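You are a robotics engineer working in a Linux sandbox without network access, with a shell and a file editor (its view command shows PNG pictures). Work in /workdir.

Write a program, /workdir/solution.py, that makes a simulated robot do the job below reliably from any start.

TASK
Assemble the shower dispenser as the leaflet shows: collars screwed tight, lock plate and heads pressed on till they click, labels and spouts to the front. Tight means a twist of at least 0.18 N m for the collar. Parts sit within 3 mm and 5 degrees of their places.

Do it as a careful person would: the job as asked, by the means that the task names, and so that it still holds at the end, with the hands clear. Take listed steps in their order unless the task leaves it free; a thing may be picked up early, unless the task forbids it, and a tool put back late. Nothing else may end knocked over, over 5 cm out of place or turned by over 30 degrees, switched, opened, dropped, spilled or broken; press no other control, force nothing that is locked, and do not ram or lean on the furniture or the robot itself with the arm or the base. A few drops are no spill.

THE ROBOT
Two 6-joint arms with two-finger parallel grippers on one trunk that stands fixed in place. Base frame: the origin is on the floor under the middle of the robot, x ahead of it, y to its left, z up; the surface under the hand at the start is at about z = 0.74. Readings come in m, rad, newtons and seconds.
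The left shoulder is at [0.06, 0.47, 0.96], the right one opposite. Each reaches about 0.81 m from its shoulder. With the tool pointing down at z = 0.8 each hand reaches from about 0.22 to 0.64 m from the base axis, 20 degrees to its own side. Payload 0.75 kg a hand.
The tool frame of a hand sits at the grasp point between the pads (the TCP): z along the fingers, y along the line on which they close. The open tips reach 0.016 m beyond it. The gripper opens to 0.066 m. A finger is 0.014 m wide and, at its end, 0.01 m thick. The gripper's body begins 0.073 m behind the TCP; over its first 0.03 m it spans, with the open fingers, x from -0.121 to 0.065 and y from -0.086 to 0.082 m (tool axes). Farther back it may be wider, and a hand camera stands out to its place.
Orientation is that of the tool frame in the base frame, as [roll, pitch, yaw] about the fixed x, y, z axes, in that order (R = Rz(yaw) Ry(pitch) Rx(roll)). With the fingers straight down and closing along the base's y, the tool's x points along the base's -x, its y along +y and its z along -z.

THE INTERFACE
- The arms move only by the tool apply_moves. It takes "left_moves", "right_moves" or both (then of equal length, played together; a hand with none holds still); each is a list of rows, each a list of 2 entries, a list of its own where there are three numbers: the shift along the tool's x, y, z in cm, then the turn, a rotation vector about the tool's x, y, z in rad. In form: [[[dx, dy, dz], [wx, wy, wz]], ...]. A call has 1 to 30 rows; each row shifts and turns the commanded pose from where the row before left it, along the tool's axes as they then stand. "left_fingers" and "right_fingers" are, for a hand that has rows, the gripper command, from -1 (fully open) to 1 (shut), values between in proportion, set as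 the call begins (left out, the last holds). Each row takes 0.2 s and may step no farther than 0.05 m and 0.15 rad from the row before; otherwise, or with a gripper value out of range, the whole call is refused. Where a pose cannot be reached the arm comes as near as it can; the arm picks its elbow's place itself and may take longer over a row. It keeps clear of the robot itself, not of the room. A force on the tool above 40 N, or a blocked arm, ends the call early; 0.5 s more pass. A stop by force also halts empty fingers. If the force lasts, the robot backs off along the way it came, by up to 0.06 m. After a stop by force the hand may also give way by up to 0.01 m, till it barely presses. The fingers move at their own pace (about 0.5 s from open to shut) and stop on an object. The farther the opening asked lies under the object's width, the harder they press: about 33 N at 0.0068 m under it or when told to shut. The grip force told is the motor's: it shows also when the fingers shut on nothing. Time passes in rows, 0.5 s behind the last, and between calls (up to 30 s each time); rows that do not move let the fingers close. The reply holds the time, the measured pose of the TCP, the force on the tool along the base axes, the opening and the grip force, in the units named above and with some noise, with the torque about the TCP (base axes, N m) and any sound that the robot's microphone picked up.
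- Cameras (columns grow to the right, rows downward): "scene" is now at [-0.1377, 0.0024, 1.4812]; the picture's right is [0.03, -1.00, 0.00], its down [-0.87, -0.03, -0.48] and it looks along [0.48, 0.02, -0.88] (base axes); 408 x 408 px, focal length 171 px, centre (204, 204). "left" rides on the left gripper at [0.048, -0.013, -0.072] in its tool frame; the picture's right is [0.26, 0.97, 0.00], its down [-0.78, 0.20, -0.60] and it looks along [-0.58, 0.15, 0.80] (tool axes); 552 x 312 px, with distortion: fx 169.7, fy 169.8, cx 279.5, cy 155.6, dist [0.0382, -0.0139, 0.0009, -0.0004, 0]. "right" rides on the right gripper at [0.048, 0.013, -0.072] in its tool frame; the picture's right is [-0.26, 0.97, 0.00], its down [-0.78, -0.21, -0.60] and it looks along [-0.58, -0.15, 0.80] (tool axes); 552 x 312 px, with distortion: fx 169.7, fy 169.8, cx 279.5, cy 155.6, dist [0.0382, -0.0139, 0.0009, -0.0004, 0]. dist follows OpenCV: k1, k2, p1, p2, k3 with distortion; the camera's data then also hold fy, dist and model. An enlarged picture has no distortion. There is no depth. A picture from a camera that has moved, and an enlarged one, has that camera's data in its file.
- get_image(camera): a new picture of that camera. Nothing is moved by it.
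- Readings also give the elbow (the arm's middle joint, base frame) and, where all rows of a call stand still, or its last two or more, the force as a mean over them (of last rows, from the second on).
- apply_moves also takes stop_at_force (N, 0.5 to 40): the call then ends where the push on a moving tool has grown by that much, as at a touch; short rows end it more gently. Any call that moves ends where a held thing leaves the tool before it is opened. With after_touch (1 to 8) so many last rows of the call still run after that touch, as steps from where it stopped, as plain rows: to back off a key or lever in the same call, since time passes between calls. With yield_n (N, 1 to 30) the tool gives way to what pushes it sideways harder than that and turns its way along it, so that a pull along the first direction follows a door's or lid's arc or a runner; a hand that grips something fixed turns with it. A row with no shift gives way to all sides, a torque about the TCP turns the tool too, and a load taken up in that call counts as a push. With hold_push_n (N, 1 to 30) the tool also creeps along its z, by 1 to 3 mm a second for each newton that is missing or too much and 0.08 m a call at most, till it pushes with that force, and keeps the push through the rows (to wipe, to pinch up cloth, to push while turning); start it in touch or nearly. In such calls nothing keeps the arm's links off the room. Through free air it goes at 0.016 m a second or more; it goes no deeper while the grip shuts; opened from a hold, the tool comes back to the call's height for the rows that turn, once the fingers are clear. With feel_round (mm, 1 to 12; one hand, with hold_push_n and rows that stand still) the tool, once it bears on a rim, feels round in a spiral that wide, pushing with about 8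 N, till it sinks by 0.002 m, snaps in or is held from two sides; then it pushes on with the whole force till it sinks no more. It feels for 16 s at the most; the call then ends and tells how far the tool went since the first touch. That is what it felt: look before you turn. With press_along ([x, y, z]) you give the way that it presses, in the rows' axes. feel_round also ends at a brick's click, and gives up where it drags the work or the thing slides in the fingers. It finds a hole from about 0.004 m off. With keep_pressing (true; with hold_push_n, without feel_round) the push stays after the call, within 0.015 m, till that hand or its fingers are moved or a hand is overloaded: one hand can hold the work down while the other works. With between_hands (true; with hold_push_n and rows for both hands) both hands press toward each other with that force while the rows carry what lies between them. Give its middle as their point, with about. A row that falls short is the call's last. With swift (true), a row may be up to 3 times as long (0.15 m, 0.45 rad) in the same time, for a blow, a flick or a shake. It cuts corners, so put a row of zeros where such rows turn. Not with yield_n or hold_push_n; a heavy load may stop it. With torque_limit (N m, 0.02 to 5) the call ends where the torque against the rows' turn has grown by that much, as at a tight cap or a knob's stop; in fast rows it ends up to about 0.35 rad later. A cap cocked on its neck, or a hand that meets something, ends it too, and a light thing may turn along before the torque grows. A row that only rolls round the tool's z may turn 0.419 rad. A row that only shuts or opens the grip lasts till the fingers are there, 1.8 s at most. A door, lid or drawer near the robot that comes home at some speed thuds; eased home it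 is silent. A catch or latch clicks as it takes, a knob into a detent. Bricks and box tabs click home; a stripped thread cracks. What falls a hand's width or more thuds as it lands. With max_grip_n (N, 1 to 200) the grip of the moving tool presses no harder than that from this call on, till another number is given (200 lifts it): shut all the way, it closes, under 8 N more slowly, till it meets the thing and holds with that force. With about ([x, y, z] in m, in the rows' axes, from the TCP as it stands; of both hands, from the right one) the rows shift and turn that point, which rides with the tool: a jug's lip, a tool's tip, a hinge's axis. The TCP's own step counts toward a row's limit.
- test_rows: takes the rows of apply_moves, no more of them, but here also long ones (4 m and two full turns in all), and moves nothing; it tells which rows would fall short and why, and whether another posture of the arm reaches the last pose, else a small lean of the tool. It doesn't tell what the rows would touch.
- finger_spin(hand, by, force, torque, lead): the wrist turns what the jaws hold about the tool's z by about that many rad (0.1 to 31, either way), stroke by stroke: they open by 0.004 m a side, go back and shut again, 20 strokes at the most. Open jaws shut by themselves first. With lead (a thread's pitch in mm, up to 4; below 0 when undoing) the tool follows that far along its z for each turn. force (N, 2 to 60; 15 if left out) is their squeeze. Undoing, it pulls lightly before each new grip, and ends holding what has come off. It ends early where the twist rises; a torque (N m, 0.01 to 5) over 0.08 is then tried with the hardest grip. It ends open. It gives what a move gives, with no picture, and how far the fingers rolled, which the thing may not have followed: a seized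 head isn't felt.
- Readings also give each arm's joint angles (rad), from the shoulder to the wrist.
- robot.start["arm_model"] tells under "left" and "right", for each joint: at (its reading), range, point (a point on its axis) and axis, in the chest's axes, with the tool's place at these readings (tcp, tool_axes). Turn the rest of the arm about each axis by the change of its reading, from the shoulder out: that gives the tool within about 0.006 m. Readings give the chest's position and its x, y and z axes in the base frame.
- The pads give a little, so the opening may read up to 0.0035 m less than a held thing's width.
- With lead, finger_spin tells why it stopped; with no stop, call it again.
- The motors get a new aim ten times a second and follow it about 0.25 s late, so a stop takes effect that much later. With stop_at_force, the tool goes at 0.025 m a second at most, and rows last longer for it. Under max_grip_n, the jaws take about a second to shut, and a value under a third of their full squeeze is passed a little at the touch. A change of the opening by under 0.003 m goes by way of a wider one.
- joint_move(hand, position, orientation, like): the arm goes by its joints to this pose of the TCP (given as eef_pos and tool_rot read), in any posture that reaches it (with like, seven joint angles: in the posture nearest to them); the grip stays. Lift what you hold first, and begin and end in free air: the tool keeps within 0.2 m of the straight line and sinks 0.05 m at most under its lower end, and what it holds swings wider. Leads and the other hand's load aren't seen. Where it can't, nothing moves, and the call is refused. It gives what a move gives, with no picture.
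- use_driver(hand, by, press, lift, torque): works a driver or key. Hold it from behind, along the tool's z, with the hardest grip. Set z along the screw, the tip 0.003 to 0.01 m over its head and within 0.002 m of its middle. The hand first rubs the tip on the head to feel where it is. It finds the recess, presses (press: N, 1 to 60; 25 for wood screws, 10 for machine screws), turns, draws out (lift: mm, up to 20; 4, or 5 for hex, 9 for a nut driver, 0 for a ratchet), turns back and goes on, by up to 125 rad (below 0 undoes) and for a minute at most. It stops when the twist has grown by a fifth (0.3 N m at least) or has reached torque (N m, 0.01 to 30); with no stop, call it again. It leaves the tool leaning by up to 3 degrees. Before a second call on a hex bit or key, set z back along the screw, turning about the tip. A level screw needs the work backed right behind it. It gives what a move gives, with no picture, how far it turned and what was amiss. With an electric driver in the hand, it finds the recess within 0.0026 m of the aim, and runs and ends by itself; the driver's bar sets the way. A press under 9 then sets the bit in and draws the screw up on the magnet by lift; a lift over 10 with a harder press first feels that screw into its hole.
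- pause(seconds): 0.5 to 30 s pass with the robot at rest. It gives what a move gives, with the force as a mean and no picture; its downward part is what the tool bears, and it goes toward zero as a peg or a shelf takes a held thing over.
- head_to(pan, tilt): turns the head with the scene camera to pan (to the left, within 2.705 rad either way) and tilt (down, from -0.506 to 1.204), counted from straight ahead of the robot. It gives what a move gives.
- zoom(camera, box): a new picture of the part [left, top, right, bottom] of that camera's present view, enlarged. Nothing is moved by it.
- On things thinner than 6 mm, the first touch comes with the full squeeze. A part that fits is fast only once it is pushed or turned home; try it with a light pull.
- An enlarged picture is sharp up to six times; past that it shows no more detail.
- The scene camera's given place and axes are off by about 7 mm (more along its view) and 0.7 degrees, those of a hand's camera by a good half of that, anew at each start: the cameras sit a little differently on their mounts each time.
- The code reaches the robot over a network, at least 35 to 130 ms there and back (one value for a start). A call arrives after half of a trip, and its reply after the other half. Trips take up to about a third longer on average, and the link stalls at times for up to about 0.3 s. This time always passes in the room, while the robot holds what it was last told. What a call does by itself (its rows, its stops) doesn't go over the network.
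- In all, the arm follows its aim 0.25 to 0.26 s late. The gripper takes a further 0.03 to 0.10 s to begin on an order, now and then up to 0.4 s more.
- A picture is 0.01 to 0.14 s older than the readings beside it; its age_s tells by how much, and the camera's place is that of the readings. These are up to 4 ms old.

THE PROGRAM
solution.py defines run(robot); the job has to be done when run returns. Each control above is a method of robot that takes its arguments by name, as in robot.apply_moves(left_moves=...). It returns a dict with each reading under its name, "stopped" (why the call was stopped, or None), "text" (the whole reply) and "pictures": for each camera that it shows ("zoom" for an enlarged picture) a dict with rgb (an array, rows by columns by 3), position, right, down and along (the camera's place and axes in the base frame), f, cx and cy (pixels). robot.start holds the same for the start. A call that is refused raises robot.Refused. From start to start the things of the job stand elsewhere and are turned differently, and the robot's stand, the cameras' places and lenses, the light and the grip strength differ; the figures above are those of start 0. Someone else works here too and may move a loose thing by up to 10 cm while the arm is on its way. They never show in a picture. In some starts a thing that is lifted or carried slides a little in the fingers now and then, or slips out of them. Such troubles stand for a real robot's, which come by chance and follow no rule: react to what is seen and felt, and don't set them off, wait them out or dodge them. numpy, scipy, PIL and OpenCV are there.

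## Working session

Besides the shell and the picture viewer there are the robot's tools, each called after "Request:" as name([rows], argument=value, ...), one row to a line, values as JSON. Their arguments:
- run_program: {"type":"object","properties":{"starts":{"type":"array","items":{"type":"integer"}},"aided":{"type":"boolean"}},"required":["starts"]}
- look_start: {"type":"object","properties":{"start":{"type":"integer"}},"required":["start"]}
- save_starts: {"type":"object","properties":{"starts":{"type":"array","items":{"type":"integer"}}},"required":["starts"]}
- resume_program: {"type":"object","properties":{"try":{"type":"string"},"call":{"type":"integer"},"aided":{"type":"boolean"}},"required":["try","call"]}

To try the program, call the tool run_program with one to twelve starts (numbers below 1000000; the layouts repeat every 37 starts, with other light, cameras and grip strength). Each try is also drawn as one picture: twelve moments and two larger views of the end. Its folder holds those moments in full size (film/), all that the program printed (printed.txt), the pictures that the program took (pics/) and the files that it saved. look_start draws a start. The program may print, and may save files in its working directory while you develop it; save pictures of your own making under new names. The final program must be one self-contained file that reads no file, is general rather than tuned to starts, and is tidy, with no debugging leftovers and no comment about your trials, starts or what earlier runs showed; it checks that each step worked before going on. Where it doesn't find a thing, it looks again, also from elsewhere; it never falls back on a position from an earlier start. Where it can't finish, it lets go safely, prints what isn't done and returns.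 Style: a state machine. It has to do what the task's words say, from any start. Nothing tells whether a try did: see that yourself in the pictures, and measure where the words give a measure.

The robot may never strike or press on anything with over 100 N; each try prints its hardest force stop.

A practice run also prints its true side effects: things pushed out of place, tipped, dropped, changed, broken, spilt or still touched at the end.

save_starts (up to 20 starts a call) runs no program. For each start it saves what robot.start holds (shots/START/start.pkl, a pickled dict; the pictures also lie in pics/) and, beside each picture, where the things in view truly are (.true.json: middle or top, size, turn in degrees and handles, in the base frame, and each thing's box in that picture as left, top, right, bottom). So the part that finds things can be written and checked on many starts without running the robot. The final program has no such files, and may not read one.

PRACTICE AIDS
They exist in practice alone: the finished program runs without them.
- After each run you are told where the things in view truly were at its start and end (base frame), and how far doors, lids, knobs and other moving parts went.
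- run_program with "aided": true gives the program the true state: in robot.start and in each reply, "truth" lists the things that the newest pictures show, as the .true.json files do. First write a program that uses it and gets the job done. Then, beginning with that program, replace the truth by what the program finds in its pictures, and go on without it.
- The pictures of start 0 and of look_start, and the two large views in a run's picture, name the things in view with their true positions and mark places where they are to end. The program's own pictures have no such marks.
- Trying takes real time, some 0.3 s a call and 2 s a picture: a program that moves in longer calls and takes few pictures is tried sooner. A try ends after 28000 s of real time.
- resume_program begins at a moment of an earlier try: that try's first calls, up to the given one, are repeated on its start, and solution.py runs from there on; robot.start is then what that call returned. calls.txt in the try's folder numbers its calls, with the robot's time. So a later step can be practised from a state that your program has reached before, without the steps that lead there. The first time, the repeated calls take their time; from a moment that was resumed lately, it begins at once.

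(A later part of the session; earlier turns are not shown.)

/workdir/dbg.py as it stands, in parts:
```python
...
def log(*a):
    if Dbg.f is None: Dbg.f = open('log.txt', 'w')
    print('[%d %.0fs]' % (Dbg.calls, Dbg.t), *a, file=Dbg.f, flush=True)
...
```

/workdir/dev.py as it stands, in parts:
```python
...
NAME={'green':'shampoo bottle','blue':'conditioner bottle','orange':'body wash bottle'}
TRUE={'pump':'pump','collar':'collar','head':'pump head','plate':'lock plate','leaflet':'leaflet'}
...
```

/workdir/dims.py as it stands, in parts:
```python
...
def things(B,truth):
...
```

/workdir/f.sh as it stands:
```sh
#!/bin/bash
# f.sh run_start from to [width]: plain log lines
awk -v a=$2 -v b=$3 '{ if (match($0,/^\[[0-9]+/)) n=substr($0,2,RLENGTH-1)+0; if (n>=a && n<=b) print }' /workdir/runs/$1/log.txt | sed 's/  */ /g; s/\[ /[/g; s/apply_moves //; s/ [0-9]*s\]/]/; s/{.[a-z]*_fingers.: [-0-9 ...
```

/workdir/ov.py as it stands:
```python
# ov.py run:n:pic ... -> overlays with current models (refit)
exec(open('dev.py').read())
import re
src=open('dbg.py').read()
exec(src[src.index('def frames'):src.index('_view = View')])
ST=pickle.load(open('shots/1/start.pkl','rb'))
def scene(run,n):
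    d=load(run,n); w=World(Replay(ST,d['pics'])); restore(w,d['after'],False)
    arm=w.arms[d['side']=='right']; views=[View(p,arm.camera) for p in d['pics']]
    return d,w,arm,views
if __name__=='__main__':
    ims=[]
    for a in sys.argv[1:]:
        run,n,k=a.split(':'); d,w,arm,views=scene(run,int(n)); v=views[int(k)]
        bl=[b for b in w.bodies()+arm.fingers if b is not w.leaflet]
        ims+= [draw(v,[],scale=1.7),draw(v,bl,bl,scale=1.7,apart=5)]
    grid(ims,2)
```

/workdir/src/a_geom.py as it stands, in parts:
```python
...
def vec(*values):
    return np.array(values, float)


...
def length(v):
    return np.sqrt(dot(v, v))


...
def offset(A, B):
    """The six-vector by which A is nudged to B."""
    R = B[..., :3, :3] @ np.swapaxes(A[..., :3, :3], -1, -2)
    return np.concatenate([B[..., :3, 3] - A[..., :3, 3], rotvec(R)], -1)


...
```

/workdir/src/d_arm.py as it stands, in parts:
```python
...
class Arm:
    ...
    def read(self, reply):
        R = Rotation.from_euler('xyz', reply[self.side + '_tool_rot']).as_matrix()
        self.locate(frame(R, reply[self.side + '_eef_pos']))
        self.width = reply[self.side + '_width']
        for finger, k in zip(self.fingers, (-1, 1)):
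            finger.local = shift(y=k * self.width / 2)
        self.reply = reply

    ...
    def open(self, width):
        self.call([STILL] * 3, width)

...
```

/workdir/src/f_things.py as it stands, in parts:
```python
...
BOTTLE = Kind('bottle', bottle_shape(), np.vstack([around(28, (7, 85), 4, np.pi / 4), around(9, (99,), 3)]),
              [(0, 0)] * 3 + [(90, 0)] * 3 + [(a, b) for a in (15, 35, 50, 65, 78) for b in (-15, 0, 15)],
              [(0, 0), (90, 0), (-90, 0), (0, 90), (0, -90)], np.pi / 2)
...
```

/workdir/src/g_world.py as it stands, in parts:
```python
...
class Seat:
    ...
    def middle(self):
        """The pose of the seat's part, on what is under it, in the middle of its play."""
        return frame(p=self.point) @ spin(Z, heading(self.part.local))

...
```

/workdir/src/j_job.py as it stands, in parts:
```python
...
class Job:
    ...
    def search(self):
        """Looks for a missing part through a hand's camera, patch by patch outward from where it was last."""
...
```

```bash
cd /workdir; ./f.sh 034_start113 838 960 200 | grep -v "^\[[0-9]*\] [lr] [0-9]* F.* g [0-9]* *$" | grep -v "settle True" | head -120
```

```text
[838] glide True [-0.4 -1. -8. -0.5 0.3 -0.2] -> [-0.7 -2.6 -6.7 -0.9 0.6 -0.5]
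[839] press [-0.7 -0.5 -1.1 0. 0.1 -0.1] F [-4.2 -8.6 7.9] clicks 0
[840] press [-0.8 -0.3 -1.5 0. 0.2 -0. ] F [4. 10.1 15.2] clicks 0
[841] press [-1.3 -0.3 -4.6 -0.3 0.3 0.2] F [2.3 6.1 15.8] clicks 0
[842] press [-2. -0.1 -6.2 -0.4 0.4 0.4] F [-0.6 -3.5 15. ] clicks 0
[843] press [-2.1 -0.5 -7.2 -0.6 0.4 0.7] F [1. 1. 18.7] clicks 0
[844] press [-2.3 -0.4 -9. -0.8 0.6 0.7] F [1.6 3.9 22.9] clicks 0
[845] press [-2.4 -0.5 -9.1 -1. 0.7 0.8] F [1.2 3.9 27.7] clicks 0
[847] glide True [0. 0. 19.5 0. 0. 0. ] -> [-0.4 1.1 0.9 0.1 -0. 0.1]
[849] RELOCATED head [8.3 0.3 2.2 -1. -4.4 0.8]
[849] LOOK 122 right tool [-1. -60.2 171.5] moved [0.1 0.1 0. -0.1 -0. -0. ] board 0.76 303 br [1. -0.6 -0.2]
[849] head cr 0.16 c[-4.2 -57.7 161.3] yaw 1.5 lean 5.0 TRUE c[1. -57. 183.] yaw 7.0 tilt 87 err [-5.2 -0.7 -21.7] inhand [1.2 -1.1 23.8 25.6 -4. -51.1]
[849] pump cr 0.00 c[2.5 -61.6 86.2] yaw -120.6 lean 1.2 TRUE c[1. -66. 86.] yaw -121.0 tilt 0 err [1.5 4.4 0.2] 
[857] settle False [-6.1 -2.7 3.7 1.7 -4.7 -1.8] -> [0.4 -0.7 0.5 0. -0.3 -0.4]
[859] LOOK 123 right tool [-9.2 -62.9 173.5] moved [0.1 -0.4 -0.3 -0.1 -0.1 -0.1] board 0.73 272 br [0.5 -0.8 -0.1]
[859] head cr 0.11 c[-11.5 -60.2 162.8] yaw 0.3 lean 0.7 TRUE c[-8. -60. 186.] yaw 4.0 tilt 83 err [-3.5 -0.2 -23.2] inhand [1. -1. 24.1 25.9 -4.3 -50.9]
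[859] pump cr 0.00 c[2. -61.9 86.3] yaw -120.5 lean 1.1 TRUE c[1. -66. 86.] yaw -121.0 tilt 0 err [1. 4.1 0.3] 
[862] glide True [-0.4 -0.3 -8. 0. -0.1 0.1] -> [0.6 1. 2.4 0. 0.3 -0. ]
[863] glide True [0.6 1. -5.9 0. 0.3 -0. ] -> [0.6 -0.3 -0.1 0. 0.2 -0.1]
[864] glide True [0.6 -0.3 -2.9 0. 0.2 -0.1] -> [-0. -1.5 -1.2 -0.4 0.7 -0.4]
[865] press [-0.8 -0.2 -0.1 -0.3 -0.1 0.2] F [0.2 3.3 10. ] clicks 0
[866] press [-1.9 0.3 -0.8 -0.2 -0.2 0.3] F [2.2 7.3 15.5] clicks 0
[867] press [-3.9 0.8 -2.1 -0.3 -0.2 0.4] F [1.4 5.7 17.2] clicks 0
[868] press [-7.1 1.3 -5.1 -0.6 -0.1 1.1] F [1.7 10.1 21.3] clicks 0
[869] press [-11. -5. -26.6 -2.7 1.8 0.3] F [-0.2 2. 11.1] clicks 0
[870] press [-11.5 -5.2 -26.8 -2.7 1.9 0.4] F [2. 8.4 15.9] clicks 0
[871] TROUBLE Trouble('the part has slipped in the right hand') 
[871] STATE recover head
[872] BRACKET [2. -1. 0.] 0.0
[872] glide True [0. 0. 40. 0. 0. 0.] -> [-7. 7.7 8.2 0.8 -0.3 1. ]
[872] STATE survey head
[876] arrived right [-0.3 -0.4 -0.5 -0.2 0.3 -0.1]
[883] RELOCATED bracket [0.5 0.2 0. -0. -0. 0.2]
[883] SURVEY
[883] STATE carry head
[887] arrived right [1.3 1.4 4.4 0.6 0.6 0.1]
[889] LOOK 124 right tool [-9.1 -65.8 194.5] moved [0.7 -0.8 0.2 0. -0. 0.1] board 0.71 353 br [0.9 -1.1 -0. ]
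[889] head cr 0.10 c[-12.8 -63.4 184.9] yaw 0.7 lean 5.8 TRUE c[-13. -66. 214.] yaw -2.0 tilt 61 err [0.2 2.6 -29.1] inhand [-1.7 -0.9 23.1 31.5 -4.1 -47.7]
[889] pump cr 0.00 c[2.3 -62.3 86.2] yaw -120.5 lean 1.1 TRUE c[2. -66. 86.] yaw -119.0 tilt 0 err [0.3 3.7 0.2] 
[894] RELOCATED head [-0.6 -0.3 -2.7 -0.7 2.7 1.8]
[894] LOOK 125 right tool [-9.8 -64.5 196.9] moved [-0.4 -0.1 -0.7 -0.1 -0.1 -0.1] board 0.74 376 br [0.8 -0.8 -0.2]
[894] head cr 0.17 c[-14.8 -61.3 189. ] yaw -4.3 lean 9.3 TRUE c[-15. -65. 215.] yaw -3.0 tilt 56 err [0.2 3.7 -26. ] inhand [-0. -1. 18.8 23.4 -3.6 -52.2]
[894] pump cr 0.00 c[2.2 -62.1 86.3] yaw -120.5 lean 1.1 TRUE c[2. -66. 86.] yaw -119.0 tilt 0 err [0.2 3.9 0.3] 
[899] RELOCATED head [1.6 1.2 -13.7 0.1 3.7 -0.7]
[899] LOOK 126 right tool [-4.5 -63.5 193.5] moved [0.8 -0.4 0.2 -0. 0.2 -0. ] board 0.67 343 br [1. -0.5 -0.1]
[899] head cr 0.21 c[-14.4 -63.8 199.7] yaw 0.6 lean 3.1 TRUE c[-7. -65. 213.] yaw 1.0 tilt 65 err [-7.4 1.2 -13.3] inhand [2.8 0.7 4.7 20.2 -3.7 -53.5]
[899] pump cr 0.00 c[2.7 -61.9 86.3] yaw -120.7 lean 1.0 TRUE c[2. -66. 86.] yaw -119.0 tilt 0 err [0.7 4.1 0.3] 
[902] LOOK 127 right tool [-1.6 -61.7 181.3] moved [0.3 -0.4 -0.4 0. -0. -0.1] board 0.72 336 br [1.2 -0.6 -0.1]
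[902] head cr 0.23 c[-11.1 -61.9 187.4] yaw -0.5 lean 0.8 TRUE c[-4. -62. 201.] yaw 0.0 tilt 68 err [-7.1 0.1 -13.6] inhand [2.7 0.9 5.3 19.9 -4.2 -53.6]
[902] pump cr 0.00 c[2.4 -62.3 86.3] yaw -120.7 lean 0.9 TRUE c[2. -66. 86.] yaw -119.0 tilt 0 err [0.4 3.7 0.3] 
[903] glide True [-0. 0.4 -23.5 0.6 0.5 0.4] -> [-0.9 -2.6 -4.1 -0.6 0.2 -0. ]
[905] LOOK 128 right tool [-0.7 -59.1 161.7] moved [0.1 -0.4 -0.3 0.1 -0. 0.1] board 0.73 326 br [1.2 -0.7 -0.1]
[905] head cr 0.14 c[-10.2 -59.9 167.9] yaw 1.0 lean 0.9 TRUE c[-2. -60. 181.] yaw 1.0 tilt 68 err [-8.2 0.1 -13.1] inhand [2.7 1. 5.2 19.9 -3.9 -53.6]
[905] pump cr 0.00 c[2.5 -62.1 86.3] yaw -120.4 lean 1.0 TRUE c[3. -65. 86.] yaw -119.0 tilt 1 err [-0.5 2.9 0.3] 
[913] settle False [-0.8 -1.9 -4. -0.9 0.2 -1.1] -> [0.7 -1.4 -0.3 -0.2 -0.3 -0. ]
[915] LOOK 129 right tool [-1.9 -59.7 157.8] moved [0.3 -0.3 -0.3 0.1 -0. 0.1] board 0.77 313 br [1.3 -0.6 -0.1]
[915] head cr 0.18 c[-11.4 -60.5 164.1] yaw 0.5 lean 0.5 TRUE c[-4. -60. 178.] yaw 0.0 tilt 69 err [-7.4 -0.5 -13.9] inhand [2.7 1.2 5.2 19.9 -4.6 -53.5]
[915] pump cr 0.00 c[2.4 -61.7 86.3] yaw -120.3 lean 1.0 TRUE c[3. -64. 86.] yaw -118.0 tilt 1 err [-0.6 2.3 0.3] 
[915] STATE put_in head
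[916] glide True [0.3 -0.4 -8. 0.4 -0.3 -0.6] -> [-0.2 0.1 -1.2 -0.1 0. -0.2]
[917] glide True [-0.2 0.1 -6. -0.1 0. -0.2] -> [-1.2 -0.3 -5.2 -0.2 0.6 -0.2]
[918] glide True [-1.2 -0.3 -8. -0.2 0.6 -0.2] -> [-1.9 -0.5 -8.1 -0.4 0.7 -0.1]
[919] BRACKET [4. 2. 0.] 0.0
[919] r 2 {'hold_push_n': 12, 'feel_round': 4, 'press_along': [-0.3600181434775514, 0.08567754799393808, 0.9290028493695325]} F [0.3 4.4 17.1] M -0.01 w 14.6 g 22 the right tool went since the first t
[920] glide True [0. 0. 10.7 0. 0. 0. ] -> [1. 1.9 10.3 0.4 -0.8 -0.3]
[922] LOOK 130 right tool [0.9 -61.1 147.9] moved [-1.2 -2.4 0.5 -0.1 -0.3 -0. ] board 0.72 317 br [2.2 0.7 0.1]
[922] head cr 0.15 c[-8.7 -62.4 154. ] yaw 1.8 lean 0.3 TRUE c[1. -60. 167.] yaw -1.0 tilt 68 err [-9.7 -2.4 -13. ] inhand [2.5 1.3 5.3 20.7 -4.5 -53.2]
[922] pump cr 0.00 c[3.8 -60.8 86.3] yaw -120.0 lean 1.0 TRUE c[6. -60. 86.] yaw -118.0 tilt 1 err [-2.2 -0.8 0.3] 
[926] LOOK 131 right tool [0.2 -60. 157.1] moved [0. -0.8 -0. -0. -0.1 -0. ] board 0.72 317 br [2.7 1.8 0.3]
[926] head cr 0.14 c[-9.4 -61.1 163. ] yaw 0.4 lean 0.4 TRUE c[-1. -60. 177.] yaw -2.0 tilt 68 err [-8.4 -1.1 -14. ] inhand [2.5 1.4 5.4 20.4 -4.6 -53.3]
[926] pump cr 0.00 c[4.2 -60. 86.3] yaw -119.7 lean 0.9 TRUE c[5. -61. 86.] yaw -118.0 tilt 0 err [-0.8 1. 0.3] 
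[930] glide True [0. -0.3 -8. -0.1 0.3 0.2] -> [0.2 -1.6 -2.3 -0.5 0. -0.2]
[931] glide True [0.2 -1.6 -6. -0.5 0. -0.2] -> [-0.2 -1.6 -4.2 -0.2 0.1 -0.2]
[932] glide True [-0.2 -1.6 -8. -0.2 0.1 -0.2] -> [-0.8 -1.9 -7.5 -0.3 0.6 -0.3]
[933] BRACKET [5. 5. 0.] 1.0
[933] r 2 {'hold_push_n': 12, 'feel_round': 4, 'press_along': [-0.3666511795296006, 0.08492700298609128, 0.926474131702197]} F [6.6 17.5 11.8] M -0.04 w 14.5 g 21 the right tool went since the first t
[934] glide True [0. 0. 10.5 0. 0. 0. ] -> [0.3 3.7 10. 0.9 -0.6 -0.2]
[936] LOOK 132 right tool [0.9 -67.2 148.2] moved [-1. -1.8 0.2 -0. 0. -0. ] board 0.70 314 br [3.5 3.2 0.4]
[936] head cr 0.20 c[-8.8 -68.7 154.5] yaw 1.9 lean 0.2 TRUE c[0. -66. 168.] yaw -1.0 tilt 67 err [-8.8 -2.7 -13.5] inhand [2.5 1.4 5.1 21.1 -5. -53. ]
[936] pump cr 0.00 c[4.8 -59.2 86.3] yaw -119.5 lean 0.7 TRUE c[6. -61. 86.] yaw -117.0 tilt 2 err [-1.2 1.8 0.3] 
[943] LOOK 133 right tool [0.7 -58.1 157.6] moved [-0.1 -0.5 0.1 -0. 0.1 0. ] board 0.71 294 br [4.4 4.3 0.6]
[943] head cr 0.13 c[-9. -59.3 163.7] yaw 0.6 lean 0.7 TRUE c[-1. -58. 177.] yaw -3.0 tilt 67 err [-8. -1.3 -13.3] inhand [2.5 1.5 5.2 20.6 -5.1 -53.2]
[943] pump cr 0.00 c[5.6 -57.7 86.3] yaw -119.3 lean 0.7 TRUE c[6. -59. 86.] yaw -117.0 tilt 0 err [-0.4 1.3 0.3] 
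[947] RELOCATED head [2.6 1.4 -7.1 1.8 -1. 0.5]
[947] LOOK 134 right tool [1.7 -55.4 158. ] moved [0.5 0. 0.2 -0. 0. 0.1] board 0.77 312 br [4.6 4.9 0.6]
[947] head cr 0.20 c[-7.8 -59. 171.9] yaw 0.4 lean 1.4 TRUE c[0. -55. 177.] yaw -3.0 tilt 68 err [-7.8 -4. -5.1] inhand [5.3 3.1 -2.1 21.4 -4.1 -53. ]
[947] pump cr 0.00 c[5.9 -56.7 86.3] yaw -119.2 lean 0.8 TRUE c[6. -58. 86.] yaw -117.0 tilt 1 err [-0.1 1.3 0.3] 
[947] TROUBLE Trouble('the head has shifted too far in the fingers') 
[947] STATE recover head
[948] glide True [0. 0. 30. 0. 0. 0.] -> [-0.7 0.7 0.6 0.2 0.3 0. ]
[948] STATE survey head
[952] arrived right [1.7 -1. 0.9 -0.2 0.1 0.2]
[959] SURVEY
[959] STATE carry head
[959] TROUBLE Trouble('there is no place to set the head down') 
[959] STATE recover head
[960] glide True [0. 0. 30. 0. 0. 0.] -> [-0. 1.1 1. -0.1 -0. 0.2]
[960] STATE survey head
```

```bash
cd /workdir; ./f.sh 034_start113 800 840 220 | grep -v "^\[[0-9]*\] [lr] [0-9]* F.* g [0-9]* *$" | cut -c1-420; python ov.py 034_start113:121:1 034_start113:122:1 034_start113:127:1
```

```text
[800] r 4 {'max_grip_n': 200, 'right_fingers': 1.0} F [-2.7 -2. 3.7] M -0.01 w 23.4 g 21 
[801] glide True [0. 0. 30. 0. 0. 0.] -> [-0.1 0.8 0.9 0. 0.3 0.7]
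[801] STATE carry head
[803] arrived right [-0.3 -1.4 1.5 0.2 0.2 -0.2]
[805] LOOK 116 right tool [4.3 -59.1 197.9] moved [0.3 0.4 0. -0.2 0.1 0. ] board 0.62 377 br [0.3 -0.5 0. ]
[805] head cr 0.70 c[-9.3 -59.6 187.2] yaw 1.1 lean 1.2 TRUE c[-8. -60. 188.] yaw 1.0 tilt 2 err [-1.3 0.4 -0.8] inhand [-3.5 0.3 20.8 10.6 -0.8 -56.3]
[805] pump cr 0.05 c[2.8 -61.4 86.3] yaw -121.9 lean 1.5 TRUE c[1. -65. 86.] yaw -122.0 tilt 0 err [1.8 3.6 0.3] 
[807] settle True [-1.2 -0.7 1. 1. -0.5 -1.1] -> [0.5 0.9 0. -0.2 0.1 0.2]
[808] glide True [0.6 1. -24. -0.2 0.1 0.2] -> [0.8 -1. -1.6 -0.2 -0.2 0. ]
[810] LOOK 117 right tool [2.4 -59. 176.7] moved [0.3 0.2 0.2 -0.1 0. 0. ] board 0.75 351 br [0.8 -0.5 -0.1]
[810] head cr 0.70 c[-11.2 -59.1 166. ] yaw 0.1 lean 0.8 TRUE c[-10. -60. 166.] yaw 0.0 tilt 3 err [-1.2 0.9 0. ] inhand [-3.7 0.4 20.8 11.1 -1.2 -56.2]
[810] pump cr 0.06 c[3.2 -61.3 86.4] yaw -122.0 lean 1.4 TRUE c[1. -65. 86.] yaw -122.0 tilt 0 err [2.2 3.7 0.4] 
[812] settle True [1.2 -1. -1.7 0.3 -0.7 -0.1] -> [0. 0.2 1.1 0. -0.1 -0.2]
[812] STATE put_in head
[813] glide True [0. 0.2 -8. 0. -0.1 -0.2] -> [0.3 -0.4 -1.2 -0.1 0. -0.3]
[814] BRACKET [2. -1. 0.] 0.0
[814] glide True [0.3 -0.4 -6. -0.1 0. -0.3] -> [-1.4 -1.1 -5.2 -0.4 0.4 -0.2]
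[815] glide True [-1.4 -1.1 -8. -0.4 0.4 -0.2] -> [-2.9 -1.2 -7.4 -1. 0.7 0.2]
[816] BRACKET [1. -1. 0.] 0.0
[816] r 2 {'hold_push_n': 12, 'feel_round': 4, 'press_along': [-0.2052551230799231, 0.03793161693499827, 0.9779731728867277]} F [0.7 3.1 2.7] M -0.05 w 23.4 g 21 stopped in row 2 (right hand): it sank and bears again, or
[817] glide True [0. 0. 38.5 0. 0. 0. ] -> [0.5 0.4 4.7 0.6 -0.3 -0. ]
[819] LOOK 118 right tool [15.4 -64.5 170.4] moved [0.6 -0.1 0.2 -0.2 0. -0.1] board 0.71 348 br [0.8 -0.4 -0.2]
[819] head cr 0.20 c[3. -63.5 159.7] yaw -3.4 lean 1.5 TRUE c[16. -67. 176.] yaw -1.0 tilt 87 err [-13. 3.5 -16.3] inhand [-2.5 0.2 20.5 10.3 -1.1 -56.3]
[819] pump cr 0.00 c[2.5 -61.6 86.4] yaw -121.6 lean 1.3 TRUE c[1. -65. 86.] yaw -121.0 tilt 0 err [1.5 3.4 0.4] 
[822] settle True [-14.1 3.6 4. -0.7 1.3 3.2] -> [-0.3 -0.3 0.6 -0.1 0.2 -0.1]
[824] LOOK 119 right tool [2. -60.6 173.7] moved [0. -0.1 -0.2 -0.1 -0.1 -0.1] board 0.75 332 br [0.9 -0.5 -0.1]
[824] head cr 0.19 c[-10.4 -60.2 163.9] yaw -0.1 lean 2.5 TRUE c[3. -62. 179.] yaw 3.0 tilt 88 err [-13.4 1.8 -15.1] inhand [-2.8 0.1 20.4 13. -1.7 -55.8]
[824] pump cr 0.24 c[2.9 -60.8 86.5] yaw -121.2 lean 1.4 TRUE c[1. -65. 86.] yaw -121.0 tilt 0 err [1.9 4.2 0.5] 
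[826] settle True [0.4 0.7 0.8 0.7 -2.4 -0.1] -> [-0.3 -0.2 0.3 -0. 0.2 0.2]
[828] RELOCATED head [-1.7 -0.9 -2.7 -1.3 -7.5 1.7]
[828] LOOK 120 right tool [2.1 -60.2 174.5] moved [0.3 -0.3 0.4 -0.1 -0. -0. ] board 0.72 344 br [0.8 -0.5 -0.1]
[828] head cr 0.10 c[-10.1 -57.8 167.9] yaw -1.7 lean 8.6 TRUE c[3. -62. 180.] yaw 2.0 tilt 85 err [-13.1 4.2 -12.1] inhand [-4.3 -1.3 18.3 21.4 -2.4 -53.1]
[828] pump cr 0.20 c[3.1 -60.9 86.5] yaw -121.2 lean 1.4 TRUE c[1. -65. 86.] yaw -121.0 tilt 0 err [2.1 4.1 0.5] 
[831] settle True [1.5 -1.4 -1.8 0.9 -8.6 1.4] -> [0.3 0. 1.9 0.2 -0.1 0.1]
[833] LOOK 121 right tool [1.1 -62.3 170.5] moved [0.5 -0.3 -0. -0.2 0.2 -0. ] board 0.71 323 br [1.1 -0.4 -0.2]
[833] head cr 0.08 c[-10. -60.3 162.1] yaw 0.4 lean 0.7 TRUE c[1. -64. 176.] yaw 4.0 tilt 77 err [-11. 3.7 -13.9] inhand [-4.4 -1.2 18.5 21.5 -2.7 -53.1]
[833] pump cr 0.00 c[2.6 -60.5 86.3] yaw -120.4 lean 1.3 TRUE c[1. -65. 86.] yaw -121.0 tilt 0 err [1.6 4.5 0.3] 
[834] settle True [-0.8 1. 1.9 0.7 -0.3 -0.6] -> [0.3 -0.3 0.3 0.3 0. 0. ]
[835] glide True [0.3 -0.4 -8. 0.3 0. 0. ] -> [-0.3 -0.5 -1.9 -0.4 0.1 -0.3]
[836] glide True [-0.3 -0.5 -6. -0.4 0.1 -0.3] -> [-0.2 0. -2.7 -0.5 0.3 -0.2]
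[837] glide True [-0.2 0. -6. -0.5 0.3 -0.2] -> [-0.4 -1. -5.7 -0.5 0.3 -0.2]
[838] glide True [-0.4 -1. -8. -0.5 0.3 -0.2] -> [-0.7 -2.6 -6.7 -0.9 0.6 -0.5]
[839] press [-0.7 -0.5 -1.1 0. 0.1 -0.1] F [-4.2 -8.6 7.9] clicks 0
[840] press [-0.8 -0.3 -1.5 0. 0.2 -0. ] F [4. 10.1 15.2] clicks 0
```

View /workdir/v/a.png

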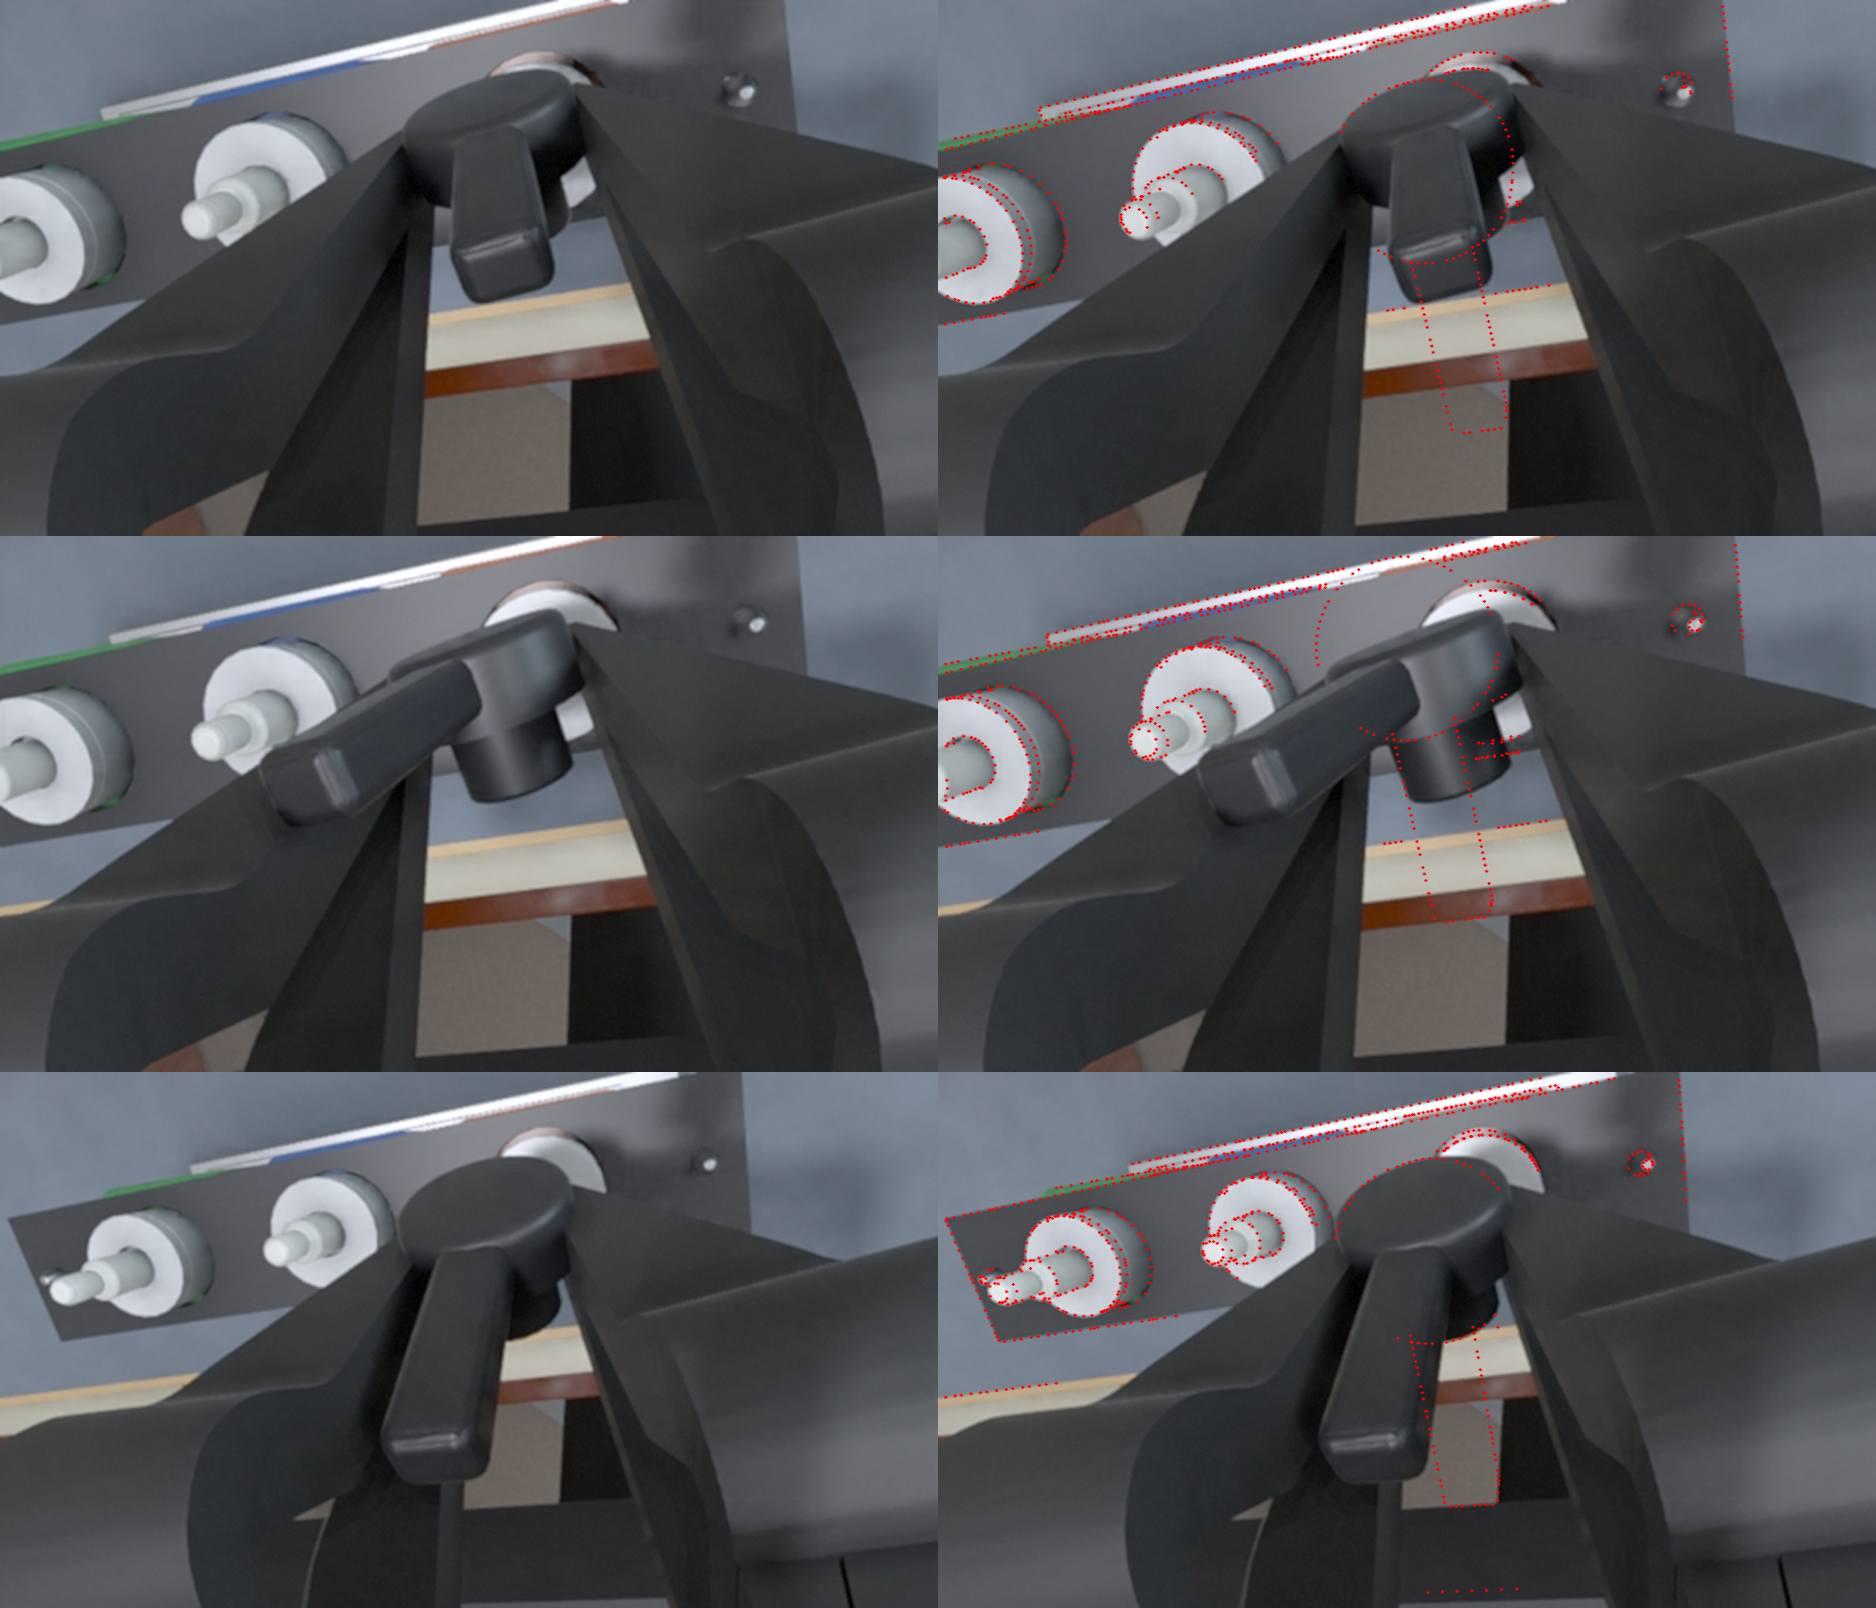

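```bash
cd /workdir; cat t33.py; cat > hs.py <<'EOF'
import sys,re,glob
for f in sorted(sum([glob.glob('runs/%s*/log.txt'%a) for a in sys.argv[1:]],[])):
    out=[];cur=None;last=''
    for l in open(f):
        if 'STATE' in l:
            if cur is not None: out.append(cur)
            cur=None
            if 'put_in head' in l: cur='[%s]'%last
        if ' head cr' in l and 'inhand' in l: e=list(map(float,re.search(r'err \[([^\]]*)\]',l).group(1).split()))
        if ' pump cr' in l and 'err' in l:
            p=list(map(float,re.search(r'err \[([^\]]*)\]',l).group(1).split()))
            try: last='%.1f,%.1f'%(e[0]-p[0],e[1]-p[1])
            except NameError: pass
        if cur is None: continue
        if 'feel_round' in l: cur+='F'
        elif 'LOOK' in l: cur+='l'
        elif '  press' in l and not cur.endswith('p'): cur+='p'
        if 'heard' in l and ('snap' in l or 'click' in l): cur+='!'
    print(f[5:-8],' '.join(out))
EOF
python hs.py 031 032 033 034
```

```text
exec(open('ov.py').read().split("if __name__")[0])
for a in sys.argv[1:]:
    run,ns=a.split(':')
    for n in eval(ns):
        d=load(run,n); w=World(Replay(ST,d['pics'])); restore(w,d['after'],False)
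        t=w.things[d['focus'][0]]
        print(n,d['call'],'held',t.name,t.pose[:3,3]*1e3,'lean %.1f'%(lean(t.pose)/DEG), versus(t) if 0 else '')
        print('    est',[(x.name[:2],np.round(x.pose[:2,3]*1e3,1).tolist()) for x in w.things if x.seat and x.kind in (COLLAR,)],[np.round(s.pose[:2,3]*1e3,1).tolist() for s in w.steps[-1]], 'br',np.round(w.bracket.pose[:2,3]*1e3,1))
        print('    true',[(x['name'][:9],np.round((vec(*x['centre'])-d['B'])*1e3,1).tolist()) for x in d['truth'] if x['name'] in('collar','pump','pump head','lock plate','dispenser bracket') and abs(x['centre'][0]-d['B'][0])<.03])
031_start111 [-0.8,0.8]lp!pl [-1.6,-0.5]lp!pl [-1.1,0.3]lp!pl
031_start117 [-1.0,0.3]lp!pl [0.2,-0.3]lp!pl [-1.0,-0.5]F!l
031_start125 [-2.7,0.7]lp [-3.3,125.7]FllFllFlFllllFll [-2.5,123.7]FllFllllFllllFllllFlll
031_start130 [-2.1,0.0]F!l [-0.5,0.7]F!l [-0.7,-0.1]l!pl
032_start114 [0.8,0.4]p!pl [-0.5,0.3]p!pl [-1.1,-0.1]p!pl
032_start135 [-0.9,-0.5]F!l [0.8,-1.0]!pl
032_start139 [0.3,0.6]p!pl [0.2,0.0]!pl [0.7,-2.4]FllllFpllFplllFllp!pl
032_start162 [-0.1,-1.3]!pl [-0.9,-128.4]Fp!pl [-0.8,0.6]p!pl
033_start172 [-0.4,64.5]p!pl [-0.1,0.2]p!pl
033_start76 [-1.2,0.7]F!l [0.4,-0.1]!pl
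033_start82 [0.6,0.4]p!pl [0.8,0.3]F!l [-0.2,-1.0]Fp!pl
033_start99 [-1.9,1.2]!pl [-0.4,0.7]p!pl [0.3,1.3]p!pl
034_start113 [-3.4,-2.8]Fllllpllp [-6.8,-2.8]FllFlll
034_start209 [0.2,0.1]p!pl [-0.2,1.0]p!pl [-1.1,-1.0]p!pl
034_start83 [-1.1,0.4]p!pl [-0.4,0.1]!pl [0.0,1.0]!pl
034_start92 [0.6,0.4]p!pl [0.4,-0.6]p!pl [-1.0,0.4]F!l
```

```bash
cd /workdir; cat > t43.py <<'EOF'
exec(open('ov.py').read().split("if __name__")[0])
run=sys.argv[1]; k=int(sys.argv[2])
for n in range(int(sys.argv[3]),int(sys.argv[4])+1):
    d,w,arm,views=scene(run,n); s=''
    for t in [w.steps[0][k].part,w.steps[1][k].part,w.steps[2][k].part]:
        if t:
            c=[vec(*x['centre'])-d['B'] for x in d['truth'] if x['name']==(NAME[t.colour] if t.kind is BOTTLE else TRUE[t.kind.name])]
            c=[x for x in c if length(x-t.centre)<.015]
            s+=' | %s loc %s err %s'%(t.kind.name[0],(offset(t.seat.middle(),t.local)*U)[[0,1,3,4]].round(1),((t.centre-c[0])[:2]*1e3).round(1) if c else '')
    print(n,d['side'][0],[w.things[i].name[:4] for i in d['focus']],s)
EOF
grep -n "^NAME\|^TRUE" dev.py | head -2; python t43.py 034_start113 2 60 117 | cut -c1-220 | awk 'NR%2==0'
```

```text
52:NAME={'green':'shampoo bottle','blue':'conditioner bottle','orange':'body wash bottle'}
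53:TRUE={'pump':'pump','collar':'collar','head':'pump head','plate':'lock plate','leaflet':'leaflet'}
61 r ['coll']  | b loc [ 0.3 -0.2  0.2 -0.1] err [-0.7  0.1] | p loc [ 0.6 -0.3 -0.1 -0.1] err [-0.   0.7]
63 r ['coll', 'oran']  | b loc [ 0.4 -0.2  0.2 -0. ] err [-0.8  0.6] | p loc [ 0.6 -0.6 -0.1 -0.1] err [-0.2  0.9]
65 r ['coll']  | b loc [ 0.5  0.6 -0.  -0.1] err [-0.7  0.7] | p loc [ 0.3 -0.5 -0.1 -0.2] err [-0.3  0.2]
67 r ['coll', 'oran']  | b loc [ 0.5  0.5  0.1 -0.1] err [-0.6  0.3] | p loc [ 0.4 -0.7  0.1 -0.2] err [-0.1 -0.3] | c loc [0.2 0.1 0.5 0.3] err [-0.5  0.3]
69 r ['coll', 'oran']  | b loc [ 0.4  0.4  0.2 -0.1] err [-0.7  0. ] | p loc [ 0.5 -0.4  0.2 -0.2] err [-0.1 -0.4] | c loc [ 0.3  0.1  0.  -0. ] err [-0.5  0. ]
71 r ['coll']  | b loc [ 0.2  0.3  0.1 -0.1] err [ 0.  -0.2] | p loc [ 0.3 -0.4  0.1 -0.2] err [ 0.3 -0.6] | c loc [-0. -0. -0. -0.] err [-0.1 -0.3]
73 r ['coll', 'blue']  | b loc [-0.  -0.   0.  -0.2] err [-0.2 -0.1] | p loc [ 0.2 -0.1  0.1 -0.2] err [-0.1 -0.2] | c loc [-0.   0.1 -0.  -0. ] err [-0.4 -0.1]
75 r ['coll', 'blue']  | b loc [-0.2 -0.3  0.  -0. ] err [-0.6 -0.1] | p loc [ 0.4  0.1  0.1 -0.1] err [-0.2  0.1] | c loc [ 0.   0.2 -0.1 -0. ] err [-0.6  0.1]
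77 l ['coll', 'blue']  | b loc [-0.2 -0.2 -0.1 -0.1] err [-0.3  0.1] | p loc [ 0.   0.2  0.1 -0. ] err [-0.3  0.4] | c loc [ 0.   0.2 -0.1 -0. ] err [-0.3  0.4]
79 l ['coll', 'blue']  | b loc [-0.2 -0.2 -0.1 -0. ] err [-1.3 -0. ] | p loc [-0.   0.1  0.   0. ] err [-0.3  0.1] | c loc [-0.   0.  -0.1 -0. ] err [-1.3  0.1]
81 l ['coll', 'blue']  | b loc [-0.2 -0.3 -0.  -0.1] err [-1.  -0.3] | p loc [-0.1  0.   0.   0.1] err [-1.1 -0.2] | c loc [-0.   0.  -0.1 -0.1] err [-1.  -0.2]
83 r ['coll']  | b loc [-0.4 -0.2 -0.  -0.2] err [-1.1 -0. ] | p loc [-0.3 -0.   0.   0.1] err [-1.5  0.1] | c loc [-0.   0.  -0.1 -0.1] err [-1.2  0.1]
85 r ['coll']  | b loc [-0.3 -0.2 -0.  -0.1] err [-1.   0.7] | p loc [-0.3  0.   0.   0. ] err [-1.3  0.7] | c loc [-0.1  0.  -0.1 -0. ] err [-1.1  0.8]
87 r ['coll']  | b loc [-0.3 -0.2 -0.  -0.1] err [-0.9  0.9] | p loc [-0.3  0.   0.   0. ] err  | c loc [-0.1  0.  -0.1 -0. ] err [-1.1  1.1]
89 l ['coll']  | b loc [-0.2 -0.2 -0.  -0.1] err [-0.8 -0. ] | p loc [-0.3  0.   0.   0. ] err  | c loc [-0.1  0.  -0.1 -0. ] err [-1.   0.1]
91 l ['coll', 'gree']  | b loc [-0.  -0.4 -0.  -0.1] err [-0.9 -0.6] | p loc [ 0.   0.2 -0.  -0. ] err [-0.9 -0.4] | c loc [ 0.2 -0.1 -0.1 -0.1] err [-0.7 -0.5]
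93 l ['coll', 'gree']  | b loc [ 0.1 -0.7 -0.2 -0.1] err [-0.8 -0.6] | p loc [ 0.1  0.1 -0.2 -0.1] err [-0.7 -0.5] | c loc [ 0.3 -0.1 -0.2 -0.1] err [-0.6 -0.5]
95 l ['coll']  | b loc [ 0.2 -0.8 -0.2 -0.2] err [-0.7 -0.9] | p loc [ 0.1 -0.  -0.2 -0.1] err [-0.6  0. ] | c loc [ 0.4 -0.2 -0.3 -0.2] err [-0.4 -0.9]
97 l ['coll', 'gree']  | b loc [ 0.2 -0.7 -0.2 -0.1] err [-0.5 -0.7] | p loc [ 0.1 -0.  -0.2 -0.1] err  | c loc [ 0.4 -0.2 -0.3 -0.2] err [-0.3 -0.7]
99 l ['coll', 'gree']  | b loc [ 0.2 -0.7 -0.1 -0.1] err [-0.4  0.2] | p loc [ 0.1 -0.  -0.1 -0.1] err  | c loc [ 0.3 -0.2 -0.2 -0.2] err [-0.3  0.2]
101 l ['plat']  | b loc [-0.1 -0.2 -0.1 -0.1] err [0.1 0.8] | p loc [ 0.3 -0.1 -0.1 -0. ] err  | c loc [ 0.1 -0.3 -0.3 -0.1] err [0.1 0.6]
103 l ['plat']  | b loc [-0.1 -0.2 -0.  -0.1] err [0.2 0.6] | p loc [ 0.2 -0.1 -0.1 -0. ] err [0.4 0.5] | c loc [ 0.1 -0.3 -0.2 -0.1] err [0.2 0.4]
105 l ['plat']  | b loc [ 0.3 -0.  -0.2  0.1] err [0.3 1.3] | p loc [ 0.7  0.4 -0.2  0. ] err [1.1 1.7] | c loc [ 0.1 -0.3 -0.2 -0.1] err [0.5 1.3]
107 l ['plat']  | b loc [ 0.7  0.5 -0.4  0.2] err [0.7 2.8] | p loc [ 0.4  1.2 -0.2  0. ] err [1.2 4.1] | c loc [ 0.1 -0.2 -0.2 -0.1] err [0.9 3. ]
109 l ['plat']  | b loc [ 0.6  0.6 -0.5  0.2] err [0.5 2.4] | p loc [ 0.7  1.5 -0.3  0.1] err [1.3 4. ] | c loc [-0.5 -0.5 -0.2 -0.1] err [0.2 2.6]
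111 l ['plat']  | b loc [-0.1 -0.1 -0.8  0.4] err [-0.6  1.2] | p loc [ 1.3  2.5 -0.6  0.1] err [0.9 3.7] | c loc [-0.4 -1.6 -0.1 -0.1] err [-0.7  0.3]
113 l ['plat']  | b loc [ 0.  -0.1 -0.7  0.5] err [-0.2  1. ] | p loc [ 2.1  2.3 -0.7  0.1] err [2.2 3.2] | c loc [-0.6 -1.4 -0.1 -0.1] err [-0.4  0.4]
115 r ['head']  | b loc [ 0.  -0.1 -0.7  0.5] err [-0.2  1. ] | p loc [ 1.9  2.1 -0.6  0.1] err [1.9 2.9] | c loc [-0.5 -1.3 -0.1 -0.1] err [-0.4  0.4]
117 r ['head', 'pump']  | b loc [-0.1  0.2 -0.6  0.4] err [0.1 1.4] | p loc [ 1.9  2.4 -0.6  0.1] err [2.2 3.7] | c loc [-0.7 -1.5 -0.  -0.1] err [-0.2  0.6]
```

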